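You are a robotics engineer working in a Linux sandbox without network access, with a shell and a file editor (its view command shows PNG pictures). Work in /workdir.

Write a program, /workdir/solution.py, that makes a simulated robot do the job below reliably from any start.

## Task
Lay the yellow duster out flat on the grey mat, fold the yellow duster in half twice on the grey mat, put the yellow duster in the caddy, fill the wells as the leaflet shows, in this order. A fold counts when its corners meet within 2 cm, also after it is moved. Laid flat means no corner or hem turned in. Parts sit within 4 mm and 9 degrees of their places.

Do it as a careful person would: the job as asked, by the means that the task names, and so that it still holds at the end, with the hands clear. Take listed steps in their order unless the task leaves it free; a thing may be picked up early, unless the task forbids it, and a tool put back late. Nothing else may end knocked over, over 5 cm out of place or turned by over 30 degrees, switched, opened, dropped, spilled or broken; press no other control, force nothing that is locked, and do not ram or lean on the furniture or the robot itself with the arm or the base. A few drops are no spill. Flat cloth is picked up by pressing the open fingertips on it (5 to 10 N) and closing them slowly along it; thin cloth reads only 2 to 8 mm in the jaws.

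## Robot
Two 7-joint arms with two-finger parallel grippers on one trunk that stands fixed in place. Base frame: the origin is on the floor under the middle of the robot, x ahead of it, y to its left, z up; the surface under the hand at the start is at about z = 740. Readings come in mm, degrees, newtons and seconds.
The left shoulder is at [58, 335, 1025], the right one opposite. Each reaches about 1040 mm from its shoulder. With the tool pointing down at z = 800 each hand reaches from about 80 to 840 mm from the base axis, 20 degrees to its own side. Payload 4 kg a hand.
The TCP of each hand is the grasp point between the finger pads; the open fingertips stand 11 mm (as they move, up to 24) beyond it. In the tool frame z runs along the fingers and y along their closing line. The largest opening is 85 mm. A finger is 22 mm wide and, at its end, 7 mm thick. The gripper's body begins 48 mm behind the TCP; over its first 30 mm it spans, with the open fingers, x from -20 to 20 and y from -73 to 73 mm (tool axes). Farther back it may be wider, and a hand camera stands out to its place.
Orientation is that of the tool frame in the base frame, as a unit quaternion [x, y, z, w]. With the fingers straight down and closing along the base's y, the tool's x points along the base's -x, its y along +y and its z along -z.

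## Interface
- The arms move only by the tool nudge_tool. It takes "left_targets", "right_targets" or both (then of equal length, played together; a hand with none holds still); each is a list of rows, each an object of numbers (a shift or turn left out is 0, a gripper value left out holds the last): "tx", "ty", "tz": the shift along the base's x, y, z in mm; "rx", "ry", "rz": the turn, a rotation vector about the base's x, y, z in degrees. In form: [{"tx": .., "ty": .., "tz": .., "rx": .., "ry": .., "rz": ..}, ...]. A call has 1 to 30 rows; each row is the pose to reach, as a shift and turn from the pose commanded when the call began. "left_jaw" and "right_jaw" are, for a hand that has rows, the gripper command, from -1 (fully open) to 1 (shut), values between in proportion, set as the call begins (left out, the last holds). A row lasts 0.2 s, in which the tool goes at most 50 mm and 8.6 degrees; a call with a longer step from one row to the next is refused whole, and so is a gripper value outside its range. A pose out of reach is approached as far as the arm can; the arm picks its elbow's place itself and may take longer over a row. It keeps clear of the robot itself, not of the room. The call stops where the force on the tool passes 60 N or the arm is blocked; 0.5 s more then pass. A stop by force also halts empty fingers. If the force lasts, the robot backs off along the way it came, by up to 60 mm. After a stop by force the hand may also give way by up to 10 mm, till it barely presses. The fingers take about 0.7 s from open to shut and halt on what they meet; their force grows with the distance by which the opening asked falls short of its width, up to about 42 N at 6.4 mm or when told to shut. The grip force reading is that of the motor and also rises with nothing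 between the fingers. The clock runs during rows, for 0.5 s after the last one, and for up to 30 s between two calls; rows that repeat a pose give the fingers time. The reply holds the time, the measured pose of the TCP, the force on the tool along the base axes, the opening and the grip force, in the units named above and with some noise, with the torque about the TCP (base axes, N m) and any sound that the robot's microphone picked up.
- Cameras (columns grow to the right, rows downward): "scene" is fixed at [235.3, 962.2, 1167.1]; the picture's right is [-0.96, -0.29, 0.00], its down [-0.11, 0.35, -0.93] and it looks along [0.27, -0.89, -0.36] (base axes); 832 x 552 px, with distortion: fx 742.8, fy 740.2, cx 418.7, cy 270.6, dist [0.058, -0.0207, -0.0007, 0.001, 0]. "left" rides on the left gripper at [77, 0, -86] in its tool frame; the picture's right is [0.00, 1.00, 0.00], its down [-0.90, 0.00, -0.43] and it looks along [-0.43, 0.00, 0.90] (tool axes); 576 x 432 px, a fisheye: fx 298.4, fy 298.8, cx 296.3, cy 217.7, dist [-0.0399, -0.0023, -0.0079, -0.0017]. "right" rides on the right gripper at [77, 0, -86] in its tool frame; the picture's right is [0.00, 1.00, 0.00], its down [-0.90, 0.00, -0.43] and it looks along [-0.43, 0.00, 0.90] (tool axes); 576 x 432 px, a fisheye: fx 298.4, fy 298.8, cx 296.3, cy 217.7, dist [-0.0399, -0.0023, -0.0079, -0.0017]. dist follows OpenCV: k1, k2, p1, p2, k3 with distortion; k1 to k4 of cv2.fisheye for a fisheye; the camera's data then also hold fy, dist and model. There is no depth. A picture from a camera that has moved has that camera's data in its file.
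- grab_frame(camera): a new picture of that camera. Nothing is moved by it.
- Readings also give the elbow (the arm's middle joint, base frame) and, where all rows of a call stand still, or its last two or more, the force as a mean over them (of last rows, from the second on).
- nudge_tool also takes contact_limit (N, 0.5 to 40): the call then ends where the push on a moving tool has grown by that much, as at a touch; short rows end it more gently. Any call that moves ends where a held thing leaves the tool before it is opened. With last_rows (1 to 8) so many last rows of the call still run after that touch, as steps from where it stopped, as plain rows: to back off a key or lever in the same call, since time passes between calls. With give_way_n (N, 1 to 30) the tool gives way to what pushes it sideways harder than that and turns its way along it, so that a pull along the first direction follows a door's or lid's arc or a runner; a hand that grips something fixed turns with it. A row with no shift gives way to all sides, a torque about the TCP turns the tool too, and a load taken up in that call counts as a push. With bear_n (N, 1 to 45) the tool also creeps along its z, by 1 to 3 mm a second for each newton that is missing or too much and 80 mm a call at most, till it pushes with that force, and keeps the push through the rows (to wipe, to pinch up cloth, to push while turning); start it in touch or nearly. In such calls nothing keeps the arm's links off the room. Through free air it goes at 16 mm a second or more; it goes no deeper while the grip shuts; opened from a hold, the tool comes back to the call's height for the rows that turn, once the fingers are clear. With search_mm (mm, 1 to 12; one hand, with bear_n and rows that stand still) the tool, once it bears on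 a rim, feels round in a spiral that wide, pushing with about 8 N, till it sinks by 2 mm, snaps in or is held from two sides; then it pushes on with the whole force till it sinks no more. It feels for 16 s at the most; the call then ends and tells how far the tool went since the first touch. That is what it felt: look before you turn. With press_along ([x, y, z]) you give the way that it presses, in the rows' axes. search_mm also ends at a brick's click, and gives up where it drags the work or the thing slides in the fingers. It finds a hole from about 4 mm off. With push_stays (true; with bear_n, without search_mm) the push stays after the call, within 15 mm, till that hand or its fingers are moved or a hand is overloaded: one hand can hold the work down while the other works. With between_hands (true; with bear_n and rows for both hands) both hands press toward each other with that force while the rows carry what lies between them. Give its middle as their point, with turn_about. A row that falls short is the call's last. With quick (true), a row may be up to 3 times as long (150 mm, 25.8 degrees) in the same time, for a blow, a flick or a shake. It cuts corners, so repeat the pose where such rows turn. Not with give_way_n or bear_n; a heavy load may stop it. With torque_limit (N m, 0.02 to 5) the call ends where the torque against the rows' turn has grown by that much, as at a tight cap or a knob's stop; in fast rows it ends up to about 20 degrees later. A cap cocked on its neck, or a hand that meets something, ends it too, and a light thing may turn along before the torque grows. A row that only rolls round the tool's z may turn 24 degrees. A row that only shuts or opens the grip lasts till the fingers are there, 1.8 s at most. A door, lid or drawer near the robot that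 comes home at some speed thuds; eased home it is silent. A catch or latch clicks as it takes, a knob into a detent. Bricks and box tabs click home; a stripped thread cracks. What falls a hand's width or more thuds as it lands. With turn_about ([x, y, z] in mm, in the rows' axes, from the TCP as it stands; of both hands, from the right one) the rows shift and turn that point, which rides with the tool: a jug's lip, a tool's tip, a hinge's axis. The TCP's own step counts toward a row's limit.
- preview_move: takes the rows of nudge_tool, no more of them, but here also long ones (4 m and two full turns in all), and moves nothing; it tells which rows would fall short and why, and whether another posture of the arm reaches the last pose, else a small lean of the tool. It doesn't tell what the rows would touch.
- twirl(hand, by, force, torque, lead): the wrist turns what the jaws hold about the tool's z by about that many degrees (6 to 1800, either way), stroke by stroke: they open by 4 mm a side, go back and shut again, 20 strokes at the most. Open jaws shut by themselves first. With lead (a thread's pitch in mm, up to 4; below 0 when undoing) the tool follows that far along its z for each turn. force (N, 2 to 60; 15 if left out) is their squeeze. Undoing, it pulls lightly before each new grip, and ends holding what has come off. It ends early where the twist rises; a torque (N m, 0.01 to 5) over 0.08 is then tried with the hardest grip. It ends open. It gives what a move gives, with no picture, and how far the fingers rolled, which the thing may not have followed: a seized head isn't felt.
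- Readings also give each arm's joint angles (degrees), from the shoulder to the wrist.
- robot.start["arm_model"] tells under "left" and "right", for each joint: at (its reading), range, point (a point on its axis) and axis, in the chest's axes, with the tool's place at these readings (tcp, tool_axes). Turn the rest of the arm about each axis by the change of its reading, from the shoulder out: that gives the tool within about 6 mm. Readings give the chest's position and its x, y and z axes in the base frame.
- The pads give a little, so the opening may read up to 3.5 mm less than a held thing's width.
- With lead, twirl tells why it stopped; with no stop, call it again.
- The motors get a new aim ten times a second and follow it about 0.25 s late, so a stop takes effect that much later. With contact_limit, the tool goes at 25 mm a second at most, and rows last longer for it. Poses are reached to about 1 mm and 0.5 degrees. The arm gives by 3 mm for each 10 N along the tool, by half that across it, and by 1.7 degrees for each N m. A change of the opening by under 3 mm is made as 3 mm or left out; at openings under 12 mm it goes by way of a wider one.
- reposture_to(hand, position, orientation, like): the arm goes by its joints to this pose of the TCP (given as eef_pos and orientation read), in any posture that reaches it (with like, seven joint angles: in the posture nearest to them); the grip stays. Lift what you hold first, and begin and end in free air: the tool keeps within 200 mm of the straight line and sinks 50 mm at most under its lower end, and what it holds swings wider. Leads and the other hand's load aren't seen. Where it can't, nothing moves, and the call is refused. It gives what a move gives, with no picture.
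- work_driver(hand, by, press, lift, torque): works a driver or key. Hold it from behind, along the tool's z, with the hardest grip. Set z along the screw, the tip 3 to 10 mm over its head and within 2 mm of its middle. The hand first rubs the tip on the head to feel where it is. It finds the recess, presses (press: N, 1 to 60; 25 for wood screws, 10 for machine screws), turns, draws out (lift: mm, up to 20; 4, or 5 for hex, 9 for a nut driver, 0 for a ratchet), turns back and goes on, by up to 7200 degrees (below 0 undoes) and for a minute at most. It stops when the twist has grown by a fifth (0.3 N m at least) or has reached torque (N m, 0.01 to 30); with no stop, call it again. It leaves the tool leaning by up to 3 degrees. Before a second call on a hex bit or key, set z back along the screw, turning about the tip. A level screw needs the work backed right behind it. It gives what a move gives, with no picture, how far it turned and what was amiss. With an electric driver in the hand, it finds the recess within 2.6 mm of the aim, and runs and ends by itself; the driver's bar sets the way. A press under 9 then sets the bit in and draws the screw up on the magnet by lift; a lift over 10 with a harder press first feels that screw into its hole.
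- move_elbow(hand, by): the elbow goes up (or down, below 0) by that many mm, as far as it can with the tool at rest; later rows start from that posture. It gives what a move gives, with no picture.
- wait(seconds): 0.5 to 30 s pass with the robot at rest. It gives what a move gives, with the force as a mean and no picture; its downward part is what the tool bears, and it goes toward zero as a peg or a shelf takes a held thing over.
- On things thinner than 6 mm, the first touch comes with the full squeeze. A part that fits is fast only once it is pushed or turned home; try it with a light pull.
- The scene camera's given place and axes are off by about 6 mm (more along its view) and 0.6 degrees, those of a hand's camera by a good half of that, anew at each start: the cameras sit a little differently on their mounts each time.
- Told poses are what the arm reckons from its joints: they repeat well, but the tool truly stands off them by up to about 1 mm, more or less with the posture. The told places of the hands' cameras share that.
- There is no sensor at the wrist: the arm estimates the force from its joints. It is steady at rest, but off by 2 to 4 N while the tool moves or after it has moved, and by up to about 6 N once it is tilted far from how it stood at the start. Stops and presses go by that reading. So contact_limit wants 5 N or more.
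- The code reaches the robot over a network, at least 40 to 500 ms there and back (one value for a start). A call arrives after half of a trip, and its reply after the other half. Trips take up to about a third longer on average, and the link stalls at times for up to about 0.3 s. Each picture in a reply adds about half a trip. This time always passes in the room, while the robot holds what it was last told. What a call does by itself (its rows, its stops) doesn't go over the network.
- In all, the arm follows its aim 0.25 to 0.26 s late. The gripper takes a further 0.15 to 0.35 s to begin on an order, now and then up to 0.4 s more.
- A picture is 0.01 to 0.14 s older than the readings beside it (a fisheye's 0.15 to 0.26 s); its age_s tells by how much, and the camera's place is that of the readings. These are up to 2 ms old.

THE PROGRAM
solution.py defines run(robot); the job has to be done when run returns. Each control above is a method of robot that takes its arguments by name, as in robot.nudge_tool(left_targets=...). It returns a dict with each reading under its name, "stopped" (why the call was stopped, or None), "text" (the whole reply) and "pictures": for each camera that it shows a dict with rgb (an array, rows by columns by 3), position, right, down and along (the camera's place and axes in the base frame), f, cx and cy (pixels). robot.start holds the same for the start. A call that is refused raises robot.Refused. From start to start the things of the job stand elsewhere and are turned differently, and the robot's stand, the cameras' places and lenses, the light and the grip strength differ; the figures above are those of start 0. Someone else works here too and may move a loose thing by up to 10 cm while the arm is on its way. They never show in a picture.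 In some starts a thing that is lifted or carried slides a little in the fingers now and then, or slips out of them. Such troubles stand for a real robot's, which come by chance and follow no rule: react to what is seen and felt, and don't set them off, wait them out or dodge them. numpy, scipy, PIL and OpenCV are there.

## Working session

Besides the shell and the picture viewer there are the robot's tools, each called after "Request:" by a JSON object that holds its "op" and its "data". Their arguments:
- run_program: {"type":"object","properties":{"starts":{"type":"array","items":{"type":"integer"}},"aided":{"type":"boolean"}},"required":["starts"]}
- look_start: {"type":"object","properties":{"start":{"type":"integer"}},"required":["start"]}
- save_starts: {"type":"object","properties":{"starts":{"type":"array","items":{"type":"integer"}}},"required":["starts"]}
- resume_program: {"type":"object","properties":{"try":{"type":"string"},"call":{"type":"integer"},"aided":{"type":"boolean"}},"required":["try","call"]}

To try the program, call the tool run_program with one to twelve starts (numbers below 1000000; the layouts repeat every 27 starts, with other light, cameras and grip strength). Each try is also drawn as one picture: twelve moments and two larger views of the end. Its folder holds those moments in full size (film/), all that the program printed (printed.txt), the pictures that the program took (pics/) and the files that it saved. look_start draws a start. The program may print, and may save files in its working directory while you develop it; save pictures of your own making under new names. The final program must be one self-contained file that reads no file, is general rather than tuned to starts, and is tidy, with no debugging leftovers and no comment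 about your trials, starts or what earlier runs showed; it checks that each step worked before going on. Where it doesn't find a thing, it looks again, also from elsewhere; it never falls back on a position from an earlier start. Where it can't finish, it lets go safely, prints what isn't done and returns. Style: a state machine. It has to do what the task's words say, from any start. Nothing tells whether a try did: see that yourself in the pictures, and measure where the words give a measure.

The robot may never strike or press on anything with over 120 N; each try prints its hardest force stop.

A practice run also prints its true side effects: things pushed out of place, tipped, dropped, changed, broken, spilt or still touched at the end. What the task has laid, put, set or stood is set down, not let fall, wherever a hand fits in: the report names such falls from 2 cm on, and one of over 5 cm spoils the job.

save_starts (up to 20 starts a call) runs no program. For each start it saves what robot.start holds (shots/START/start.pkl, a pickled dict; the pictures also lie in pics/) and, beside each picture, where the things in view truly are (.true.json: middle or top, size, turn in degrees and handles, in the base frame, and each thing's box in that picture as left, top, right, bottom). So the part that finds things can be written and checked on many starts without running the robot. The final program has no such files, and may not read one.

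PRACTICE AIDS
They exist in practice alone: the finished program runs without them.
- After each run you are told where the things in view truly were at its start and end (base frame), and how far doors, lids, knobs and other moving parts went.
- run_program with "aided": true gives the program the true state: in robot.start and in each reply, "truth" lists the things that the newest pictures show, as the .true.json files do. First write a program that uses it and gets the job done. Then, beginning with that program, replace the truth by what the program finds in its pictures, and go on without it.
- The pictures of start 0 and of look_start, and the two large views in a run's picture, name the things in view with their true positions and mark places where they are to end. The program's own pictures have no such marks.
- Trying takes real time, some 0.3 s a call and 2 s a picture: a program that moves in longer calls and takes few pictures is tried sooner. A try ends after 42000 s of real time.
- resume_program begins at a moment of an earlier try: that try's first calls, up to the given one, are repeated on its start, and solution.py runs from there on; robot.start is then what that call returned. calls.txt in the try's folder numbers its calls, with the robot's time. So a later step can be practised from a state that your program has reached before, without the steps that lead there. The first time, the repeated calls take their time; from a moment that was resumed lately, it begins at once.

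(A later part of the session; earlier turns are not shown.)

```bash
cd /workdir && cat src/h_cloth.py
```

```text
# ---------------------------------------------------------------- handling the duster

PINCH = 46.0
GATHER = 38.0
TAB = 34.0
GRIPS = {LEFT: np.array([23.0, -23, 0]), RIGHT: np.array([-20.0, -30, 0])}
PLEATS = {LEFT: -45, RIGHT: 0}
LEANS = {LEFT: (10, 50), RIGHT: (10, 44)}
CORNER_WAYS = np.array([toward(angle) for angle in (-45, 45, 135, 225)])
SIGN = {LEFT: 1, RIGHT: -1}


def pressing(force=7):
    return {"bear_n": force, "press_along": [0, 0, -1]}


def parking(mat, hand):
    return mat.at(-80, SIGN[hand] * 290, 240), mat.tool(180 - SIGN[hand] * 50)


def pad_at(point, tool, opening, outward):
    """The pose that has the outer pad's end over the point, the finger's lowest edge at its height."""
    across = tool[:, 1] * np.sign(tool[:, 1] @ outward)
    lift = max(0.0, -7 * across[2]) + 11 * abs(tool[2, 0])
    return point - tool[:, 2] * tip_length(opening) - across * opening / 2 + UP * lift, tool


def way_off_rim(site, point, wanted):
    """The tug at the point, nearest to the wanted one, that leaves the site all on the mat or all off it."""
    def beyond(points):
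        over = np.abs(points[..., :2]) - MAT_HALF
        return np.where(over.max(-1) > 0, norm(np.maximum(over, 0)), over.max(-1))

    for size, angle in itertools.product(range(0, 61, 6), range(0, 360, 30)):
        by, margin = wanted + size * toward(angle), 5 if size else 0
        track = beyond(point + np.linspace(0, 1, 20)[:, None] * by)
        climbs = ((track[1:] < 14) & (track[1:] < track[:-1] - 0.01) & (track[:-1] > 0)).any()
        if not climbs and (beyond(site + by).min() > 9 + margin or beyond(site + by).max() < -5 - margin):
            return by
    return wanted


class ClothHands(Rig):
    """The grips for cloth."""

    def press(self, hands, force=7):
        for _ in range(4):
            self.hold(hands, rows=3, **pressing(force))
            if all(self.force(hand)[2] > force - 2.5 for hand in hands):
                return
        raise Setback("the fingertips found nothing to press on")

    def check_grip(self, hands, least=0.6):
        for hand in hands:
            if self.opening(hand) < least:
                raise Setback(f"the {hand} hand does not hold the duster")

    def touch(self, places, opening, force=7):
        """Bring the fingertips down on the places, which are points with tools, and press."""
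        self.go({hand: [tips_on(point + UP * z, tool, opening) for z in (30, 2)] for hand, (point, tool) in places.items()})
        self.press(places, force)

    def ease(self, hands):
        """Rise until the fingertips are just clear."""
        heights = {hand: self.pose(hand)[0][2] + 1.2 for hand in hands}
        for _ in range(6):
            low = [hand for hand in hands if self.pose(hand)[0][2] < heights[hand]]
            if low:
                self.nudge({hand: [{"tz": 3.0}] for hand in low})

    def tighten(self, hands):
        """Shut again those fingers that have halted short of their full squeeze."""
        weak = [hand for hand in hands if self.squeeze(hand) < 12]
        for opening in (5, 0) if weak else ():
            self.hold(weak, dict.fromkeys(weak, opening))

    def pinch(self, places, opening, steps=0, force=7):
        """Press the open fingertips on the cloth and close them slowly along it."""
        self.touch(places, opening, force)
        for gap in np.linspace(opening, 13, steps + 1)[1:]:
            self.hold(places, dict.fromkeys(places, gap), **pressing(force))
        self.hold(places, dict.fromkeys(places, 0), rows=2, **pressing(force))
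        self.ease(places)
        self.tighten(places)

    def pinch_edge(self, hand, edge, tool, outward, opening):
        """Pinch all layers at an edge: one fingertip pins them, while the other sweeps the edge up to it."""
        pose = pad_at(edge + outward * (GATHER - TAB), tool, opening, outward)
        self.fly({hand: raised(pose, 40)}, {hand: opening})
        self.go({hand: [raised(pose, z) for z in (20, 1)]})
        self.press([hand])
        gaps = [*np.linspace(opening, 13, 5), 0]
        for last, gap in zip(gaps, gaps[1:]):
            by = outward * (max(gap, 2) - last) / 2
            self.nudge({hand: [{"tx": by[0] * k, "ty": by[1] * k} for k in ((0, 1) if gap else (0, 0.5, 1))]}, {hand: gap}, **pressing())
        self.ease([hand])
        self.tighten([hand])

    def wipe(self, shifts):
        """Slide the fingertips along the cloth, pressing on it."""
        count = int(max(norm(by) for by in shifts.values()) / 8) + 1
        shares = np.minimum(np.arange(1, count + 2) / count, 1)[:30]
        self.nudge({hand: [{"tx": by[0] * k, "ty": by[1] * k} for k in shares] for hand, by in shifts.items()}, **pressing())

    def pat(self, hand, point, tool, by=None):
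        """Press the shut fingertips on the point, and slide them if a shift is given."""
        pose = tips_on(point, tool, 0)
        self.fly({hand: raised(pose, 30)}, {hand: 0}, TABLE_Z + 70)
        self.go({hand: raised(pose, 2)}, step=8)
        self.press([hand])
        if by is not None:
            self.wipe({hand: by})
        self.rise([hand], 30)

    def tug(self, tugs):
        """Drag the top layer with the shut fingertips. Each hand has a point and a shift."""
        places, other = {}, None
        for hand, (point, by) in sorted(tugs.items(), reverse=True):
            outward = unit(level(point - self.arms[hand].shoulder))
            tools = [attitude(180 - 70 * SIGN[hand], lean * outward) for lean in range(0, 46, 5)]
            tool = self.roomy(hand, tools, lambda tool: [tips_on(point + k * by + UP * 50, tool, 0) for k in (0, 1)], 8, other)
            places[hand], other = (point, tool), tips_on(point + by / 2 + UP * 25, tool, 0)
        self.fly({hand: tips_on(point + UP * 40, tool, 0) for hand, (point, tool) in places.items()}, dict.fromkeys(tugs, 0), TABLE_Z + 90)
        self.touch(places, 0)
        self.wipe({hand: by for hand, (_, by) in tugs.items()})
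        self.rise(tugs, 50)

    def rise(self, hands, height):
        self.nudge({hand: [{"tz": height * k} for k in (0.3, 1.0)] for hand in hands})

    def carry(self, paths, **options):
        """Move with the cloth in the hands, and check that it is still there."""
        stopped = self.move(paths, **{"swing": 5, **options})
        self.check_grip(paths)
        if stopped:
            raise Setback(f"a move with the duster was stopped: {stopped}")


class DusterSteps:
    """The states that bring the duster from the table into the caddy."""

    def park(self, *hands):
        self.rig.fly({hand: parking(self.mat, hand) for hand in hands})

    def see_mat_top(self, x, y):
        """The duster on the mat, seen by the left hand from more places until its whole outline is known."""
        self.park(RIGHT)
        views = []
        for shift in ((0, 20), (0, -35), (0, 85), (-80, 0), (80, 0)):
            self.rig.fly({LEFT: self.rig.viewpoint(LEFT, self.mat.at(x + shift[0], y + shift[1]), 90, 380)}, {LEFT: 4}, near=40)
            views.append(self.rig.look(LEFT))
            patch = Patch(views, self.mat, (-300, 300), (-300, 300))
            if patch.is_edge.all():
                break
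        return patch

    def find_duster(self):
        """Look for the duster beside the mat, from more places until its left corners are seen."""
        views, aim = [], self.mat.at(160, -310)
        for yaw, distance in ((290, 400), (200, 400), (120, 400), (200, 480)):
            views.append(self.rig.look_at(RIGHT, aim, yaw, distance))
            try:
                patch = Patch(views[::-1], self.mat, (-300, 600), (-620, 300), -3)
            except Setback:
                aim = self.mat.at(0, -150)
                continue
            aim = self.mat.world(patch.centre)
            if all(corner is not None for corner in patch.corners()[1:3]) and patch.is_edge.mean() > 0.85:
                self.duster = patch
                return self.clear_corners
        raise Setback("the duster's corners were not found")

    def left_edge(self):
        """The duster's left corners by the hand that takes them, and that edge's frame."""
        far, near = self.duster.corners()[1:3]
        return {LEFT: near, RIGHT: far}, Frame([0, 0, 0], heading(far - near))

    def corner_pose(self, hand, point, turned, other=None):
        """The pose at a corner, the left edge being turned so far; the hand leans as little as its room allows."""
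        way = toward(self.mat.yaw + turned + PLEATS[hand])
        poses = [tips_on(point, attitude(heading(way) + 180, lean * way), 0) for lean in range(*LEANS[hand], 2)]
        return self.rig.roomy(hand, poses, lambda pose: [pose], 8, other)

    def corner_paths(self, steps):
        """Both hands' poses for steps that give each hand's point and how far the left edge is turned."""
        right = [self.corner_pose(RIGHT, points[RIGHT], turned) for points, turned in steps]
        left = [self.corner_pose(LEFT, points[LEFT], turned, other) for (points, turned), other in zip(steps, right)]
        return {LEFT: left, RIGHT: right}

    def clear_corners(self):
        """Tug a corner aside if it is too far away, or if its pinch would lie across the mat's rim."""
        corners, edge = self.left_edge()

        def in_reach(pull):
            return all(self.rig.arms[hand].slack(self.corner_pose(hand, self.mat.world(
                corner + edge.world(GRIPS[hand]) - edge.ex * pull), edge.yaw)) > 4 for hand, corner in corners.items())

        pull = 0 if in_reach(0) else next((pull + 25 for pull in range(10, 200, 10) if in_reach(pull)), 0)
        for hand, corner in corners.items():
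            site = corner + edge.world([GRIPS[hand] + toward(PLEATS[hand] + 90) * across * (GATHER / 2 + 7) - [drawn, 0, 0]
                                        for across in (-1, 0, 1) for drawn in (0, 14 * (hand == RIGHT))])
            point = corner + edge.at(SIGN[hand] * 14, -14)
            by = way_off_rim(site, point, -edge.ex * pull * (hand == LEFT))
            if norm(by) > 0:
                self.rig.tug({RIGHT: (self.mat.world(point + UP * 3), by @ self.mat.axes)})
                return self.find_duster
        return self.lay_flat

    def pinch_corner(self, hand, corner, edge, tool):
        """Look at the corner again from close by, then pinch it; harder, if it is not caught."""
        rig, mat = self.rig, self.mat
        behind = mat.world(corner + edge.world(GRIPS[hand])) - tool @ [20, 0, 65]
        for force in (7, 10, 10):
            rig.fly({hand: tips_on(behind + UP * 15, tool, GATHER)}, {hand: GATHER}, TABLE_Z + 90)
            near = [(value - 70, value + 70) for value in corner[:2]]
            seen = Patch([rig.look(hand)], mat, *near, corner[2]).corner(edge.yaw + 90 + 45 * SIGN[hand])
            if seen is None or norm(seen - corner) > 35:
                raise Setback("the duster's corner is not where it was")
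            point = mat.world(seen + edge.world(GRIPS[hand]))
            rig.pinch({hand: (point + UP * 2, tool)}, GATHER, force=force)
            if rig.opening(hand) > 1.0:
                return point
        raise Setback(f"the {hand} hand did not catch its corner of the duster")

    def lay_flat(self):
        """Pinch the two left corners, let the duster hang out beside the mat and draw it down onto it."""
        rig, mat = self.rig, self.mat
        corners, edge = self.left_edge()
        if norm(corners[LEFT] - corners[RIGHT]) < DUSTER - 60:
            raise Setback("the duster's left edge is not spread out")
        above = self.corner_paths([({hand: mat.world(corners[hand] + edge.world(GRIPS[hand])) + UP * 30 for hand in HANDS}, edge.yaw)])
        rig.fly({RIGHT: self.corner_pose(RIGHT, mat.world(corners[RIGHT] + [-30, -60, 100]), edge.yaw)}, height=TABLE_Z + 120)
        grips = {LEFT: self.pinch_corner(LEFT, corners[LEFT], edge, above[LEFT][0][1])}
        grips[RIGHT] = self.pinch_corner(RIGHT, corners[RIGHT] - edge.ex * GATHER / 3, edge, above[RIGHT][0][1])

        outward = {LEFT: toward(mat.yaw + 135), RIGHT: mat.ey}
        ends = {hand: mat.world(GRIPS[hand] + [-SIGN[hand] * DUSTER / 2, DUSTER / 2, 1]) - outward[hand] * GATHER / 2 for hand in HANDS}
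        hung = {hand: ends[hand] - mat.ey * 280 + UP * (mat.local(ends[hand])[1] + 160) for hand in HANDS}

        def short_of(points, *ways):
            return [({hand: points[hand] - mat.ey * back + UP * z for hand in HANDS}, 0) for back, z in ways]

        rig.carry(self.corner_paths([({hand: grips[hand] + (hung[hand] - grips[hand]) * [t, t, t ** 0.7] for hand in HANDS},
                                      edge.yaw * (1 - t)) for t in np.linspace(0, 1, 9)[1:]]), step=25)
        rig.carry(self.corner_paths(short_of(hung, (-20, -30)) + short_of(ends, (50, 60), (-25, 30))), step=20)
        rig.carry(self.corner_paths(short_of(ends, (-46, 8))), step=8)
        rig.hold(HANDS, dict.fromkeys(HANDS, GATHER))
        rig.rise(HANDS, 50)
        self.flat, self.stretches, self.folds = False, 0, 0
        return self.check_flat

    def note(self, *a):
        pass

    def check_flat(self):
        """Go on to fold if the duster lies square and flat."""
        self.duster = patch = self.see_mat_top(-10, (30, 0, 15)[min(self.stretches, 2)])
        corners = patch.corners(0)
        if any(corner is None for corner in corners):
            raise Setback("a corner of the duster is hidden")
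        sides = norm(np.roll(corners, -1, 0) - corners)
        self.note(sides.round(), patch.hollows(corners).round(), round(patch.area / DUSTER ** 2, 3))
        if self.stretches > 1 and min(sides) > DUSTER - 10 and max(patch.hollows(corners)) < 15 and np.abs(corners).max() < MAT_HALF - 12:
            self.flat = True
            return self.fold_once
        if self.stretches > 15:
            raise Setback("the duster does not come flat")
        return self.untuck if self.stretches % 4 == 3 and min(sides) < DUSTER - 20 else self.stretch

    def untuck(self):
        """Drag the cloth away from the corner that is missing most: what is tucked under there stays behind."""
        corners = np.array(self.duster.corners(0))
        before, across, after = (np.roll(corners, k, 0) for k in (1, 2, 3))
        k = np.argmin(np.abs(norm(before - across) - DUSTER) + np.abs(norm(after - across) - DUSTER)
                      + np.abs(norm(after - before) - DUSTER * np.sqrt(2)))
        place = before[k] + after[k] - across[k]
        depth, way = min(norm(corners[k] - place), 60), unit(unit(corners[k] - place) - CORNER_WAYS[k])
        self.note("untuck", k, round(depth), way.round(2))
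        self.stretches += 1
        self.rig.tug({LEFT if place[1] > 0 else RIGHT: (self.mat.world(place + way * (2 * depth + 30)), way * (1.3 * depth + 25) @ self.mat.axes)})
        return self.check_flat

    def stretch(self):
        """Draw the two corners of a side to their places. The first pull, at the right side, unrolls the left hem."""
        corners = self.duster.corners(0)
        gaps = level(CORNER_WAYS * (DUSTER / np.sqrt(2) + 1) - corners)
        sides = [{LEFT: 3, RIGHT: 0}, {LEFT: 2, RIGHT: 1}, {LEFT: 2, RIGHT: 3}, {LEFT: 1, RIGHT: 0}]
        if self.stretches == 0:
            gaps[:, 1] -= 18
        pair = sides[self.stretches] if self.stretches < 2 else max(
            sides, key=lambda pair: sum(norm(gaps[k]) + gaps[k] @ CORNER_WAYS[k] for k in pair.values()))
        self.stretches += 1
        self.rig.tug({hand: (self.mat.world(corners[k] - CORNER_WAYS[k] * 18), gaps[k] @ self.mat.axes) for hand, k in pair.items()})
        return self.check_flat

    def lift_crease(self, places):
        """Lift the pinched crease a little. A hand that has missed it pinches again, further in."""
        rig, inward = self.rig, unit(places[RIGHT][0] - places[LEFT][0])
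        for further in (6, 12, 18):
            rig.rise(HANDS, 25)
            lost = [hand for hand in HANDS if rig.opening(hand) < 1.0]
            self.note("lost", lost, rig.opening(LEFT), rig.opening(RIGHT))
            if not lost:
                return
            rig.nudge({hand: [{"tz": 0.0 if hand in lost else -22.0}] * 2 for hand in HANDS}, dict.fromkeys(lost, PINCH))
            rig.pinch({hand: (places[hand][0] + further * SIGN[hand] * inward, places[hand][1]) for hand in lost}, PINCH, 7)
        rig.check_grip(HANDS, 1.0)

    def lay_crease(self, sides, tools):
        """Let the halves hang from the crease, draw that taut, and lay them down toward the robot."""
        rig, mat = self.rig, self.mat
        hems = -np.clip(mat.origin[0] - 580, 0, 24)

        def path(*steps):
            poses = {LEFT: [], RIGHT: []}
            for (back, z), hand in itertools.product(steps, (RIGHT, LEFT)):
                choices = [tips_on(mat.at(hems - back, sides[hand], z), turn(-lean * mat.ey) @ tools[hand], 0)
                           for lean in (12, 18, 6, 24, 0, 30, -6, -12)]
                poses[hand].append(rig.roomy(hand, choices, lambda pose: [pose], 4, poses[RIGHT][-1] if hand == LEFT else None))
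            return poses

        hung, pulls = (-45, 150), []
        rig.carry({hand: [raised(rig.pose(hand), 45)] + poses for hand, poses in path(hung).items()}, step=20)
        while len(pulls) < 6 and (len(pulls) < 2 or pulls[-1] < pulls[0] + 1.5) and max(pulls, default=0) < 3.5:
            sides = {hand: sides[hand] + 1.5 * SIGN[hand] for hand in HANDS}
            rig.carry(path(hung))
            pulls.append((rig.force(RIGHT) - rig.force(LEFT)) @ mat.ey / 2)
        rig.carry(path((-25, 136), (-3, 116), (39, 76), (85, 28), (101, 10), (126, 9)), step=10)
        rig.move(path((134, 12)), dict.fromkeys(HANDS, 22), step=4)
        rig.move(path((162, 16), (166, 80)), step=10)

    def fold_once(self):
        """Fold by the middles of the side edges. The far half comes on top, the hems to the mat's middle."""
        rig, mat, patch = self.rig, self.mat, self.duster
        corners = patch.corners()
        grips = {LEFT: (corners[1] + corners[2]) / 2, RIGHT: (corners[0] + corners[3]) / 2}
        for hand, grip in grips.items():
            grip[1] = SIGN[hand] * (patch.extent(90 * SIGN[hand], grip[0] - 35, grip[0] + 35) - 14)
        tools, askew = {LEFT: mat.tool(90), RIGHT: mat.tool(270)}, turn(UP * (heading(grips[LEFT] - grips[RIGHT]) - 90))
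        places = {hand: (mat.world(grips[hand]), askew @ tools[hand]) for hand in HANDS}
        rig.fly({hand: tips_on(point + UP * 50, tool, PINCH) for hand, (point, tool) in places.items()}, dict.fromkeys(HANDS, PINCH))
        rig.pinch(places, PINCH, 7)
        self.lift_crease(places)
        self.lay_crease({hand: grip[1] for hand, grip in grips.items()}, tools)
        self.folds, self.tugs = 1, 0
        return self.check_strip

    def strip_ends(self):
        """The ends of the hems, by the hand on their side."""
        patch = self.duster
        hem = patch.extent(0, -100, 100)
        ends = patch.outline[patch.outline[:, 0] > hem - 45, 1]
        if abs(patch.span(0, -100, 100) - DUSTER / 2) > 30 or abs(np.ptp(ends) - DUSTER) > 45:
            raise Setback("the duster is not folded in half")
        return {hand: np.array([hem, np.percentile(ends, 50 + 47 * SIGN[hand]), 2.5]) for hand in HANDS}

    def check_strip(self):
        """Tug the upper half until it lies a little to the right of the lower one, as the next fold wants it."""
        rig, mat = self.rig, self.mat
        self.duster = self.see_mat_top(-75, 0)
        ends, sights = self.strip_ends(), {hand: mat.yaw + 45 * SIGN[hand] for hand in HANDS}
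        rig.fly({hand: rig.viewpoint(hand, mat.world(ends[hand]), sights[hand] + 180, 140, -40 * toward(sights[hand])) for hand in HANDS},
                dict.fromkeys(HANDS, 0), near=40)
        y, left_x, clear = layer_offset(rig.look(LEFT), mat, ends[LEFT], SIDES[1], SIDES[0])
        y, left_x = (y, left_x) if clear > 0.015 and -45 < y < -1 and abs(left_x) < 45 else (0, 4)
        right_x, _, clear = layer_offset(rig.look(RIGHT), mat, ends[RIGHT], SIDES[0], SIDES[3])
        right_x = right_x if clear > 0.028 and right_x > -25 else 6
        shifts = {LEFT: np.array([-1.15 * left_x, -9.5 - y, 0]), RIGHT: np.array([-5 - right_x, -9.5 - y, 0])}
        self.note("strip", round(left_x), round(y), round(right_x))
        if np.abs(list(shifts.values())).max() < 4.5 + max(self.tugs - 1, 0) or self.tugs > 4:
            return self.fold_twice
        self.tugs += 1
        rig.tug({hand: (mat.world(ends[hand] + [-65, -35 * SIGN[hand] + min(y, 0) * (hand == LEFT), 0]), (by + 1.3 * unit(by)) @ mat.axes)
                 for hand, by in shifts.items()})
        return self.check_strip

    def fold_twice(self):
        """Pinch the middle of the left end, and carry it over to the right end."""
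        rig, mat, patch = self.rig, self.mat, self.duster
        start, goal = (end.copy() for end in self.strip_ends().values())
        for end, sign, back in ((start, 1, 86), (goal, -1, 83)):
            end[0] = patch.extent(0, *(end[1] - 25 * sign + np.array([-15, 15]))) - back
            end[1:] = sign * patch.extent(90 * sign, end[0] - 8, end[0] + 8), 0
        rig.fly({LEFT: (mat.at(-60, 430, 260), mat.tool(130))})
        rig.pinch_edge(RIGHT, mat.world(start), mat.tool(180, 0, -2), mat.ey, GATHER)
        self.note("grip", rig.opening(RIGHT))
        rig.check_grip([RIGHT], 1.2)
        start, goal = start - [0, TAB, 0], goal + [0, TAB + 1, 0]

        def over(angle):
            sin, cos = np.sin(angle), np.cos(angle)
            point = (start + goal + (start - goal) * cos * (1 - 0.06 * sin)) / 2 + UP * max(104 * sin, 30 * (cos < 0))
            return tips_at(mat.world(point), mat.tool(180, 0, 10 * angle / np.pi))

        rig.carry({RIGHT: [over(angle) for angle in np.radians(range(15, 181, 15))]}, step=10, swing=2)
        place, tool = over(np.pi)
        rig.move({RIGHT: (place - mat.ey * 4, tool)}, {RIGHT: 44}, step=4)
        rig.move({RIGHT: (place - mat.ey * 60, tool)}, step=6)
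        rig.move({RIGHT: (place - mat.ey * 70 + UP * 50, tool)}, step=15)
        self.folds = 2
        return self.smooth_packet

    def see_packet(self):
        self.duster = patch = self.see_mat_top(-75, -60)
        self.note("packet", np.round(patch.size), round(patch.yaw))
        if not is_quarter(patch) or patch.corner(-45) is None:
            raise Setback("the duster is not folded twice")
        return patch

    def smooth_packet(self):
        """Press down the top corner, which the pinch has curled, and draw the top layer taut."""
        rig, mat = self.rig, self.mat
        corner = level(self.see_packet().corner(-45))
        self.park(LEFT)
        rig.pat(RIGHT, mat.world(corner + [-14, 14, 7]), mat.tool(225))
        self.patted()
        rig.pat(RIGHT, mat.world(corner + [-25, 30, 7]), mat.tool(135), -8 * mat.ey)
        return self.stow

    def patted(self):
        pass

    def scoop(self, fold):
        """Slide one finger of the left hand under the fold, and shut the other one on it."""
        rig, mat = self.rig, self.mat

        def reach(way, z, opening):
            return {LEFT: pad_at(fold - mat.ey * way + UP * z, mat.tool(180, 0, -45), opening, mat.ey)}

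        rig.fly(reach(-15, 50, 50))
        rig.go(reach(-15, 1, 50), step=12)
        rig.go(reach(4, 1, 50), step=4)
        for opening in (42, 34, 26, 18, 10, 0):
            rig.move(reach(4, 1 + (50 - opening) / 12, opening), {LEFT: opening}, step=2)
        rig.tighten([LEFT])
        self.note("grip", rig.opening(LEFT))
        rig.check_grip([LEFT], 1.2)

    def bay(self):
        return Frame(self.caddy.at(BAY_X, 0, -CADDY_DEPTH), self.caddy.yaw)

    def stow(self):
        """Take the duster by its fold, and draw it into the caddy's bay."""
        rig, mat = self.rig, self.mat
        x, y, _ = self.see_packet().centre
        self.see_caddy()
        bay = self.bay()

        def path(*steps):
            return {LEFT: [tips_at(bay.at(0, y, z), bay.tool(180, 0, -lean)) for y, z, lean in steps]}

        rig.fly({LEFT: rig.viewpoint(LEFT, mat.at(x, y + 75), 180, 220)}, {LEFT: 50}, near=40)
        fold = mat.at(x, Patch([rig.look(LEFT)], mat, (-300, 300), (-300, 300), 12).extent(90, x - 15, x + 15))
        self.scoop(fold)
        rig.carry({LEFT: tips_at(fold + UP * 45, mat.tool(180, 0, -45))}, step=10)
        rig.carry(path((-120, 48, 45), (-20, 48, 35)), step=12)
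        rig.carry(path((46, 35, 20), (68, 14, 10)), step=10)
        rig.move(path((68, 20, 10)), {LEFT: 20}, step=4)
        rig.move(path((76, 45, 10), (84, 120, 0)), step=12)
        self.tugs = 0
        return self.check_stowed

    def check_stowed(self):
        """See that the duster lies folded in the bay. If its top layer has slid, it looks longer: then draw that back."""
        rig, view, bay = self.rig, self.see_caddy()[-1].view, self.bay()
        patch = Patch([view], bay, (-150, 150), (-200, 150), 8)
        self.note("stowed", np.round(patch.size), patch.centre.round(), np.abs(patch.outline[:, :2]).max(0))
        if not is_quarter(patch) or (np.abs(patch.outline[:, :2]) > np.add(BAY_HALF, 15)).any():
            raise Setback("the duster does not lie folded in the caddy")
        hem = patch.extent(0, -40, 40)
        slid = 2 * (patch.span(90, hem - 35, hem - 8) - DUSTER / 2 + 2)
        self.note("slid", round(slid))
        if slid > 16 and not self.tugs:
            self.tugs = 1
            point = bay.at(hem - 25, slid + 30 - patch.extent(270, hem - 35, hem - 8), 8)
            rig.pat(LEFT, point, bay.tool(135), -min(slid + 2, 40) * (bay.ey + 0.3 * bay.ex))
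            return self.check_stowed
        self.stowed = True
        return self.find_bottles

    def put_down(self):
        """Lower the hands that hold something until it touches, open them and lift them clear."""
        rig = self.rig
        holding = [hand for hand in HANDS if 0.6 < rig.opening(hand) < 9 and rig.squeeze(hand) > 3 or hand == LEFT and self.holds()]
        if holding:
            rig.move({hand: tips_on(np.r_[rig.pose(hand)[0][:2], MAT_Z + 10], rig.pose(hand)[1], 0) for hand in holding}, step=5, contact_limit=7)
            rig.hold(holding, dict.fromkeys(holding, PINCH), rows=2)
        rig.move({hand: at_least(rig.pose(hand), TRAVEL_Z) for hand in HANDS}, step=15)

    def recover_duster(self):
        """Let go of the duster, and go on from the way it lies."""
        self.put_down()
        try:
            patch = self.see_mat_top(-10, 0)
        except Setback:
            return self.check_stowed if self.folds == 2 else self.find_duster
        if np.abs(patch.centre[:2]).max() > MAT_HALF - 30:
            return self.check_stowed if self.folds == 2 else self.find_duster
        if self.folds and is_quarter(patch):
            return self.smooth_packet
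        if self.folds and patch.area < 0.62 * DUSTER ** 2:
            self.tugs = 0
            return self.check_strip
        self.folds, self.stretches = 0, 2
        return self.check_flat
```

```bash
cd /workdir && cat src/y_job.py && grep "#> grip\|#> slid" runs/107_*/log.txt | cut -c1-150
```

```text
# ---------------------------------------------------------------- the state machine

MOST_STATES, MOST_SETBACKS, MOST_REPEATS = 200, 20, 4


class Job(DusterSteps, BottleSteps):
    """Each state is a method that returns the next one, or raises a Setback."""

    def __init__(self, robot):
        self.rig = ClothHands(robot)
        self.survey_views = [self.rig.view(hand, robot.start["pictures"][hand]) for hand in HANDS]
        self.mat = self.duster = self.caddy = self.leaflet = None
        self.flat = self.stowed = False
        self.stretches = self.folds = self.tugs = 0
        self.held = self.grasp = self.goal = self.roll = None
        self.bottles, self.brought, self.filled, self.failed, self.phantoms = {}, set(), [], [], []

    def balance(self, views):
        for camera in self.rig.cameras.values():
            camera.balance([view for view in views if view.camera is camera])

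    def survey(self):
        """Find the mat, and calibrate both hands' cameras on it."""
        rig, views = self.rig, self.survey_views
        self.balance(views)
        mat = guess_mat(views)
        if mat is None:
            return self.look_around
        rig.repose(LEFT, rig.viewpoint(LEFT, mat.at(0, 330), 130, 330))
        rig.repose(RIGHT, rig.viewpoint(RIGHT, mat.origin, 150, 380))
        views = views + [rig.look(RIGHT), rig.look_at(RIGHT, mat.at(0, -30), 310, 350)]
        rig.fly({RIGHT: parking(mat, RIGHT)})
        views += [rig.look_at(LEFT, mat.origin, yaw, distance) for yaw, distance in ((230, 380), (60, 340))]
        self.balance(views)
        self.mat = fit_mat(views, mat, list(rig.cameras.values()))
        self.park(LEFT)
        return self.find_duster

    def look_around(self):
        """Look at the table from other places, each hand on its own side."""
        for hand in HANDS:
            spot = np.array([CHANCE.uniform(400, 650), SIGN[hand] * CHANCE.uniform(150, 300), TABLE_Z])
            self.rig.repose(hand, self.rig.viewpoint(hand, spot, 180 - SIGN[hand] * 70, 450))
            self.survey_views.append(self.rig.look(hand))
        if guess_mat(self.survey_views) is None:
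            raise Setback("the mat was not found")
        return self.survey

    def recovery(self):
        return self.recover_bottle if self.stowed else self.recover_duster if self.mat else self.look_around

    def finish(self):
        """Put down whatever is still held, take the hands clear, and tell what is not done."""
        try:
            if self.mat:
                self.put_down()
                self.park(*HANDS)
        except Setback as setback:
            print(f"finish: {setback}")
        steps = {"lay the duster flat": self.flat, "fold it once": self.folds > 0, "fold it twice": self.folds > 1,
                 "put it in the caddy": self.stowed, **{f"put the {kind.name} in its well": kind in self.filled for kind in KINDS}}
        undone = [step for step, done in steps.items() if not done]
        print("Not done: " + "; ".join(undone) if undone else "All done.")

    def run(self):
        state, setbacks = self.survey, []
        for _ in range(MOST_STATES):
            try:
                state = state()
            except Setback as setback:
                setbacks.append(f"{state.__name__}: {setback}")
                print(setbacks[-1])
                hopeless = len(setbacks) > MOST_SETBACKS or setbacks.count(setbacks[-1]) > MOST_REPEATS
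                state = None if hopeless else self.recovery()
            if state is None:
                break
        self.finish()


def run(robot):
    Job(robot).run()
runs/107_start411/log.txt:#> grip 3.4
runs/107_start411/log.txt:#> grip 3.0
runs/107_start411/log.txt:#> slid 0
runs/107_start411/log.txt:#> grip 29.6 16.6
runs/107_start411/log.txt:#> grip 29.6 16.7
runs/107_start411/log.txt:#> grip 29.6 16.9
runs/107_start411/log.txt:#> grip 29.6 16.1
runs/107_start411/log.txt:#> grip 29.3 16.6
runs/107_start411/log.txt:#> grip 32.7 15.9
runs/107_start411/log.txt:#> grip 21.7 16.4
runs/107_start411/log.txt:#> grip 21.7 16.7
runs/107_start412/log.txt:#> grip 2.3
runs/107_start412/log.txt:#> grip 10.9
runs/107_start412/log.txt:#> slid 17
runs/107_start412/log.txt:#> slid 3
runs/107_start412/log.txt:#> grip 29.7 18.1
runs/107_start412/log.txt:#> grip 29.0 17.8
runs/107_start412/log.txt:#> grip 29.0 18.4
runs/107_start412/log.txt:#> grip 33.3 14.5
runs/107_start412/log.txt:#> grip 22.1 18.0
runs/107_start412/log.txt:#> grip 21.4 18.3
runs/107_start412/log.txt:#> grip 21.4 18.1
runs/107_start412/log.txt:#> grip 21.4 18.1
runs/107_start412/log.txt:#> grip 22.1 18.4
runs/107_start413/log.txt:#> grip 2.7
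runs/107_start413/log.txt:#> grip 1.9
runs/107_start413/log.txt:#> slid -17
runs/107_start413/log.txt:#> grip 29.2 19.5
runs/107_start413/log.txt:#> grip 29.7 19.2
runs/107_start413/log.txt:#> grip 29.2 19.1
runs/107_start413/log.txt:#> grip 33.2 14.1
runs/107_start413/log.txt:#> grip 21.6 19.5
runs/107_start413/log.txt:#> grip 21.6 19.3
runs/107_start413/log.txt:#> grip 21.6 18.8
runs/107_start413/log.txt:#> grip 21.6 19.4
runs/107_start413/log.txt:#> grip 21.6 19.5
runs/107_start414/log.txt:#> grip 2.1
runs/107_start414/log.txt:#> grip 0.0
runs/107_start415/log.txt:#> grip 2.3
runs/107_start415/log.txt:#> grip 2.3
runs/107_start415/log.txt:#> slid -1
runs/107_start415/log.txt:#> grip 29.2 20.3
runs/107_start415/log.txt:#> grip 29.6 23.3
runs/107_start415/log.txt:#> grip 29.6 21.2
runs/107_start415/log.txt:#> grip 32.4 15.9
runs/107_start415/log.txt:#> grip 32.4 18.5
runs/107_start415/log.txt:#> grip 21.4 21.3
runs/107_start415/log.txt:#> grip 21.4 23.5
runs/107_start415/log.txt:#> grip 21.4 23.0
runs/107_start415/log.txt:#> grip 21.4 21.6
runs/107_start416/log.txt:#> grip 3.1
runs/107_start416/log.txt:#> grip 7.3
runs/107_start416/log.txt:#> slid 4
runs/107_start416/log.txt:#> grip 29.0 25.9
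runs/107_start416/log.txt:#> grip 29.7 26.0
runs/107_start416/log.txt:#> grip 29.7 26.4
runs/107_start416/log.txt:#> grip 32.9 21.0
runs/107_start416/log.txt:#> grip 21.7 26.1
runs/107_start416/log.txt:#> grip 21.7 26.4
runs/107_start416/log.txt:#> grip 21.7 26.0
runs/107_start416/log.txt:#> grip 21.7 26.5
runs/107_start417/log.txt:#> grip 2.0
runs/107_start417/log.txt:#> grip 2.0
runs/107_start417/log.txt:#> slid 48
runs/107_start417/log.txt:#> slid 22
runs/107_start417/log.txt:#> grip 29.5 20.8
runs/107_start417/log.txt:#> grip 29.5 21.3
runs/107_start417/log.txt:#> grip 29.5 21.3
runs/107_start417/log.txt:#> grip 32.8 20.3
runs/107_start417/log.txt:#> grip 21.5 21.5
runs/107_start417/log.txt:#> grip 21.5 20.6
runs/107_start417/log.txt:#> grip 21.5 21.7
runs/107_start417/log.txt:#> grip 21.5 21.1
runs/107_start418/log.txt:#> grip 3.6
runs/107_start418/log.txt:#> grip 2.4
runs/107_start418/log.txt:#> slid 4
runs/107_start418/log.txt:#> grip 29.6 18.9
runs/107_start418/log.txt:#> grip 29.6 19.2
runs/107_start418/log.txt:#> grip 29.6 19.9
runs/107_start418/log.txt:#> grip 33.2 14.6
runs/107_start418/log.txt:#> grip 22.0 19.3
runs/107_start418/log.txt:#> grip 21.6 19.3
runs/107_start418/log.txt:#> grip 21.6 19.4
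runs/107_start418/log.txt:#> grip 21.6 19.5
runs/107_start418/log.txt:#> grip 21.6 18.9
runs/107_start423/log.txt:#> grip 3.6
runs/107_start423/log.txt:#> grip 2.4
runs/107_start423/log.txt:#> slid 2
runs/107_start423/log.txt:#> grip 29.2 18.8
runs/107_start423/log.txt:#> grip 29.2 19.0
runs/107_start423/log.txt:#> grip 29.6 18.5
runs/107_start423/log.txt:#> grip 33.2 18.0
runs/107_start423/log.txt:#> grip 21.9 18.9
runs/107_start423/log.txt:#> grip 21.6 18.7
runs/107_start423/log.txt:#> grip 21.6 18.8
runs/107_start423/log.txt:#> grip 21.6 18.9
runs/107_start423/log.txt:#> grip 21.6 19.0
runs/107_start428/log.txt:#> grip 1.5
runs/107_start428/log.txt:#> grip 1.9
runs/107_start433/log.txt:#> grip 2.0
runs/107_start433/log.txt:#> grip 9.2
runs/107_start433/log.txt:#> slid 41
runs/107_start433/log.txt:#> slid 15
runs/107_start433/log.txt:#> grip 29.2 21.3
runs/107_start433/log.txt:#> grip 29.5 21.1
runs/107_start433/log.txt:#> grip 29.2 21.0
runs/107_start433/log.txt:#> grip 33.2 11.7
runs/107_start433/log.txt:#> grip 21.5 21.1
runs/107_start433/log.txt:#> grip 21.5 21.6
runs/107_start433/log.txt:#> grip 21.5 21.0
runs/107_start433/log.txt:#> grip 21.5 21.2
runs/107_start435/log.txt:#> grip 1.7
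```

```bash
cd /workdir && ls dev/src_103 && diff dev/src_103/h_cloth.py src/h_cloth.py; diff dev/src_103/b_robot.py src/b_robot.py; ./f3.sh 102 103 | cut -c1-110
```

```text
a_geometry.py
b_robot.py
c_mat.py
d_duster.py
e_fit.py
e_things.py
f_caddy.py
g_bottles.py
h_cloth.py
i_plan.py
j_fill.py
y_job.py
4d3
< STOW_PINCH = 46.0
151c150
<             self.rig.fly({LEFT: self.rig.viewpoint(LEFT, self.mat.at(x + shift[0], y + shift[1]), 90, 380)}, {LEFT: 4})
---
>             self.rig.fly({LEFT: self.rig.viewpoint(LEFT, self.mat.at(x + shift[0], y + shift[1]), 90, 380)}, {LEFT: 4}, near=40)
364c363
<                 dict.fromkeys(HANDS, 0))
---
>                 dict.fromkeys(HANDS, 0), near=40)
366c365
<         y, left_x = (y, left_x) if clear > 0.015 else (0, 4)
---
>         y, left_x = (y, left_x) if clear > 0.015 and -45 < y < -1 and abs(left_x) < 45 else (0, 4)
368c367
<         right_x = right_x if clear > 0.028 else 6
---
>         right_x = right_x if clear > 0.028 and right_x > -25 else 6
388c387
<         rig.check_grip([RIGHT], 2.3)
---
>         rig.check_grip([RIGHT], 1.2)
424c423,424
<     def take_packet(self, fold):
---
>     def scoop(self, fold):
>         """Slide one finger of the left hand under the fold, and shut the other one on it."""
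426c426,435
<         rig.pinch_edge(LEFT, fold, mat.tool(180, 0, -4), mat.ey, STOW_PINCH)
---
> 
>         def reach(way, z, opening):
>             return {LEFT: pad_at(fold - mat.ey * way + UP * z, mat.tool(180, 0, -45), opening, mat.ey)}
> 
>         rig.fly(reach(-15, 50, 50))
>         rig.go(reach(-15, 1, 50), step=12)
>         rig.go(reach(4, 1, 50), step=4)
>         for opening in (42, 34, 26, 18, 10, 0):
>             rig.move(reach(4, 1 + (50 - opening) / 12, opening), {LEFT: opening}, step=2)
>         rig.tighten([LEFT])
429c438,440
<         return fold - mat.ey * (STOW_PINCH - 4), 62
---
> 
>     def bay(self):
>         return Frame(self.caddy.at(BAY_X, 0, -CADDY_DEPTH), self.caddy.yaw)
436,438c447
<         bay = Frame(self.caddy.at(BAY_X, 0, -CADDY_DEPTH), self.caddy.yaw)
<         rig.fly({LEFT: rig.viewpoint(LEFT, mat.at(x, y + 75), 180, 220)}, {LEFT: 50})
<         grip, end = self.take_packet(mat.at(x, Patch([rig.look(LEFT)], mat, (-300, 300), (-300, 300), 12).extent(90, x - 15, x + 15)))
---
>         bay = self.bay()
443c452,455
<         rig.carry({LEFT: tips_at(level(grip) + UP * (MAT_Z + 45), mat.tool(180, 0, -45))}, step=10)
---
>         rig.fly({LEFT: rig.viewpoint(LEFT, mat.at(x, y + 75), 180, 220)}, {LEFT: 50}, near=40)
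>         fold = mat.at(x, Patch([rig.look(LEFT)], mat, (-300, 300), (-300, 300), 12).extent(90, x - 15, x + 15))
>         self.scoop(fold)
>         rig.carry({LEFT: tips_at(fold + UP * 45, mat.tool(180, 0, -45))}, step=10)
445,447c457,460
<         rig.carry(path((end - 22, 35, 20), (end, 14, 10)), step=10)
<         rig.move(path((end, 20, 10)), {LEFT: 20}, step=4)
<         rig.move(path((78, 45, 10), (84, 120, 0)), step=12)
---
>         rig.carry(path((46, 35, 20), (68, 14, 10)), step=10)
>         rig.move(path((68, 20, 10)), {LEFT: 20}, step=4)
>         rig.move(path((76, 45, 10), (84, 120, 0)), step=12)
>         self.tugs = 0
451,453c464,466
<         """Go on to the bottles if the duster lies folded in the bay."""
<         view = self.see_caddy()[-1].view
<         patch = Patch([view], Frame(self.caddy.at(BAY_X, 0, -CADDY_DEPTH), self.caddy.yaw), (-150, 150), (-200, 150), 8)
---
>         """See that the duster lies folded in the bay. If its top layer has slid, it looks longer: then draw that back."""
>         rig, view, bay = self.rig, self.see_caddy()[-1].view, self.bay()
>         patch = Patch([view], bay, (-150, 150), (-200, 150), 8)
455c468
<         if not is_quarter(patch) or (np.abs(patch.outline[:, :2]) > np.add(BAY_HALF, 6)).any():
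---
>         if not is_quarter(patch) or (np.abs(patch.outline[:, :2]) > np.add(BAY_HALF, 15)).any():
456a470,477
>         hem = patch.extent(0, -40, 40)
>         slid = 2 * (patch.span(90, hem - 35, hem - 8) - DUSTER / 2 + 2)
>         self.note("slid", round(slid))
>         if slid > 16 and not self.tugs:
>             self.tugs = 1
>             point = bay.at(hem - 25, slid + 30 - patch.extent(270, hem - 35, hem - 8), 8)
>             rig.pat(LEFT, point, bay.tool(135), -min(slid + 2, 40) * (bay.ey + 0.3 * bay.ex))
>             return self.check_stowed
297,298c297,298
<     def fly(self, goals, jaws=None, height=TRAVEL_Z):
<         """Go to the goals through free air: up, across and down."""
---
>     def fly(self, goals, jaws=None, height=TRAVEL_Z, near=8):
>         """Go through free air, up, across and down, until the hands are that near to the goals."""
300,304c300,307
<         if self.move(legs, jaws, step=45, swing=8, unwind=True):
<             for hand, goal in goals.items():
<                 if self.miss(hand, goal) > 8:
<                     self.vault(hand, goal)
<             self.go(goals, jaws=jaws)
---
>         stopped = self.move(legs, jaws, step=45, swing=8, unwind=True)
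>         astray = [hand for hand, goal in goals.items() if self.miss(hand, goal) > near]
>         if stopped and astray and "left the tool" not in stopped:
>             for hand in astray:
>                 self.vault(hand, goals[hand])
>             stopped = self.move(goals, jaws)
>         if stopped and any(self.miss(hand, goal) > near for hand, goal in goals.items()):
>             raise Setback(f"a move was stopped: {stopped}")
338c341
<         self.fly({hand: self.viewpoint(hand, target, yaw, distance, lean)})
---
>         self.fly({hand: self.viewpoint(hand, target, yaw, distance, lean)}, near=40)
387 38 82 18 66 |  -7,-10   0, -7 w4.2 |   2, -8   2, -5   1,  3 z 9 =13 |   2,-10   1, -8  -1, -2 z 8 =11 |  
388 46 82 18 66 |  -6,-14   0, -5 w4.2 |   3,-14  -3, -5  -1, 10 z10 =26 |   2,-18  -5,-12  -1,  2 z 9 =22 |  
389 38 104 30 66 |  -8,-11   1, -8 w5.2 |   0,-13   1,-13  -1, -6 z 6 =13 |   0,-13   1,-14  -2,-11 z 6 =14 | 
390 46 104 30 66 |  -7,-16   0, -4 w3.5 |   4,-13   2,-13   4,  0 z 8 =14 |   4,-14   2,-18   5, -7 z 7 =18 | 
391 38 82 18 76 |  -6,-14  -1, -7 w3.5 |   7, -9   0,-14   2,  0 z12 =18 |   7,-12   0,-18   1, -6 z10 =18 |  
392 46 82 18 76 |  -3,-10  -2, -6 w3.1 |   8, -3  -2, -2  -1, 12 z13 =21 |   8, -3  -3, -8   0,  5 z10 =16 |  
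393 38 104 30 76 |  -5,-14   1, -4 w3.7 |   3, -8   2, -9   1, -2 z10 =11 |   3, -9   2,-10   1, -6 z 9 =10 | 
394 46 104 30 76 |  -3,-11   0, -6 w3.6 |   9, -4   4, -4   5,  5 z11 =14 |   9, -4   3, -8   5, -2 z 8 =10 | 
395 38 82 18 90 lay_flat the left hand does not hold the duster
396 46 82 18 90 |  -6,-11   0, -8 w2.7 |   4, -5   0,  1  -3,  5 z 8 =14 |   4, -5   0,  0  -4,  1 z 9 =12 |  
397 38 104 30 90 |  -4,-12  -2, -6 w4.4 |   1, -9   0,-11   2, -5 z 9 =11 |   2,-11   1,-14   0,-10 z10 =14 | 
398 46 104 30 90 |  -7, -9  -2, -4 w3.2 |  12, -2  -3,-10   1,  4 z12 =18 |  12, -3  -4,-14   0, -2 z 7 =19 | 
399 S0 |  -6,-14  -6, -7 w3.6 2.3 |   1, -9  -5,-15   2, -6 z16 =18 |   1, -9  -4,-16   0,-12 z12 =16 |   1, -
400 S38 |  -7,-14  -3, -6 w6.4 2.4 |   7, -5  -8,-13  -2, -2 z15 =18 |   7, -5  -7,-15  -3, -8 z 9 =17 |   7, 
401 S46 | -11, 21  37,  4 w2.2 9.6 | -11, 20 -18, 75  -1,153 z 3 =153 fold_twice the right hand does not hold 
402 S0 |  -5, -5  -4, -9 w3.5 2.9 |   2,  0  -2, -9   1, -5 z 8 = 9 |   3,  0  -2,-10   1,-12 z 7 =13 |   3,  
403 S38 |  -6,-14   2, -9 w3.5 2.4 |   5,-10  -1,-12  -2, -4 z18 =20 |   5,-10  -1,-14  -1,-11 z 9 =14 |   5,-
404 S46 |  -1, -2  -3, -7 w3.6 9.5 |   8,  1   3, -9   4, -1 z15 =15 |   8, -4   2,-17   5,-10 z10 =18 |   8, 
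405 S0 |  -9,-11  -5, -8 w3.6 2.4 |   4, -2  -1,-13   2,-10 z 9 =13 |   4, -4  -1,-18   2,-17 z 6 =18 |   4, -
406 S38 |  -1,-13   0,-11 w2.5 9.2 |   4, -9   0, -9  -5, -6 z13 =15 |   4, -9   0,-11  -5,-13 z 8 =16 |   4, 
407 S46 |  -6,-16   0,-10 w4.1 9.2 |   3,-11   1,-12   2, -2 z15 =16 |   3,-11   2,-13   2, -9 z 9 =13 |   3,-
408 S0 | -13,-14  -4,-12 w2.1 2.4 2.8 | -10, -8  -4,-10  -4, -8 z 4 =12 | -10, -7  -5,-13  -2,-14 z 3 =14 | -1
409 S38 |  -5,-11  -1, -4 w4.9 2.4 |   3, -7   2,-10   1,  2 z20 =22 |   3,-10   2,-14   2, -7 z10 =15 |   3,-
410 S46 |  -1, -4  -4, -4 w3.3 5.9 |   8,  4  -2,-11   2,  2 z16 =19 |   8,  4  -1,-12   3, -5 z 9 =18 |   8, 
```

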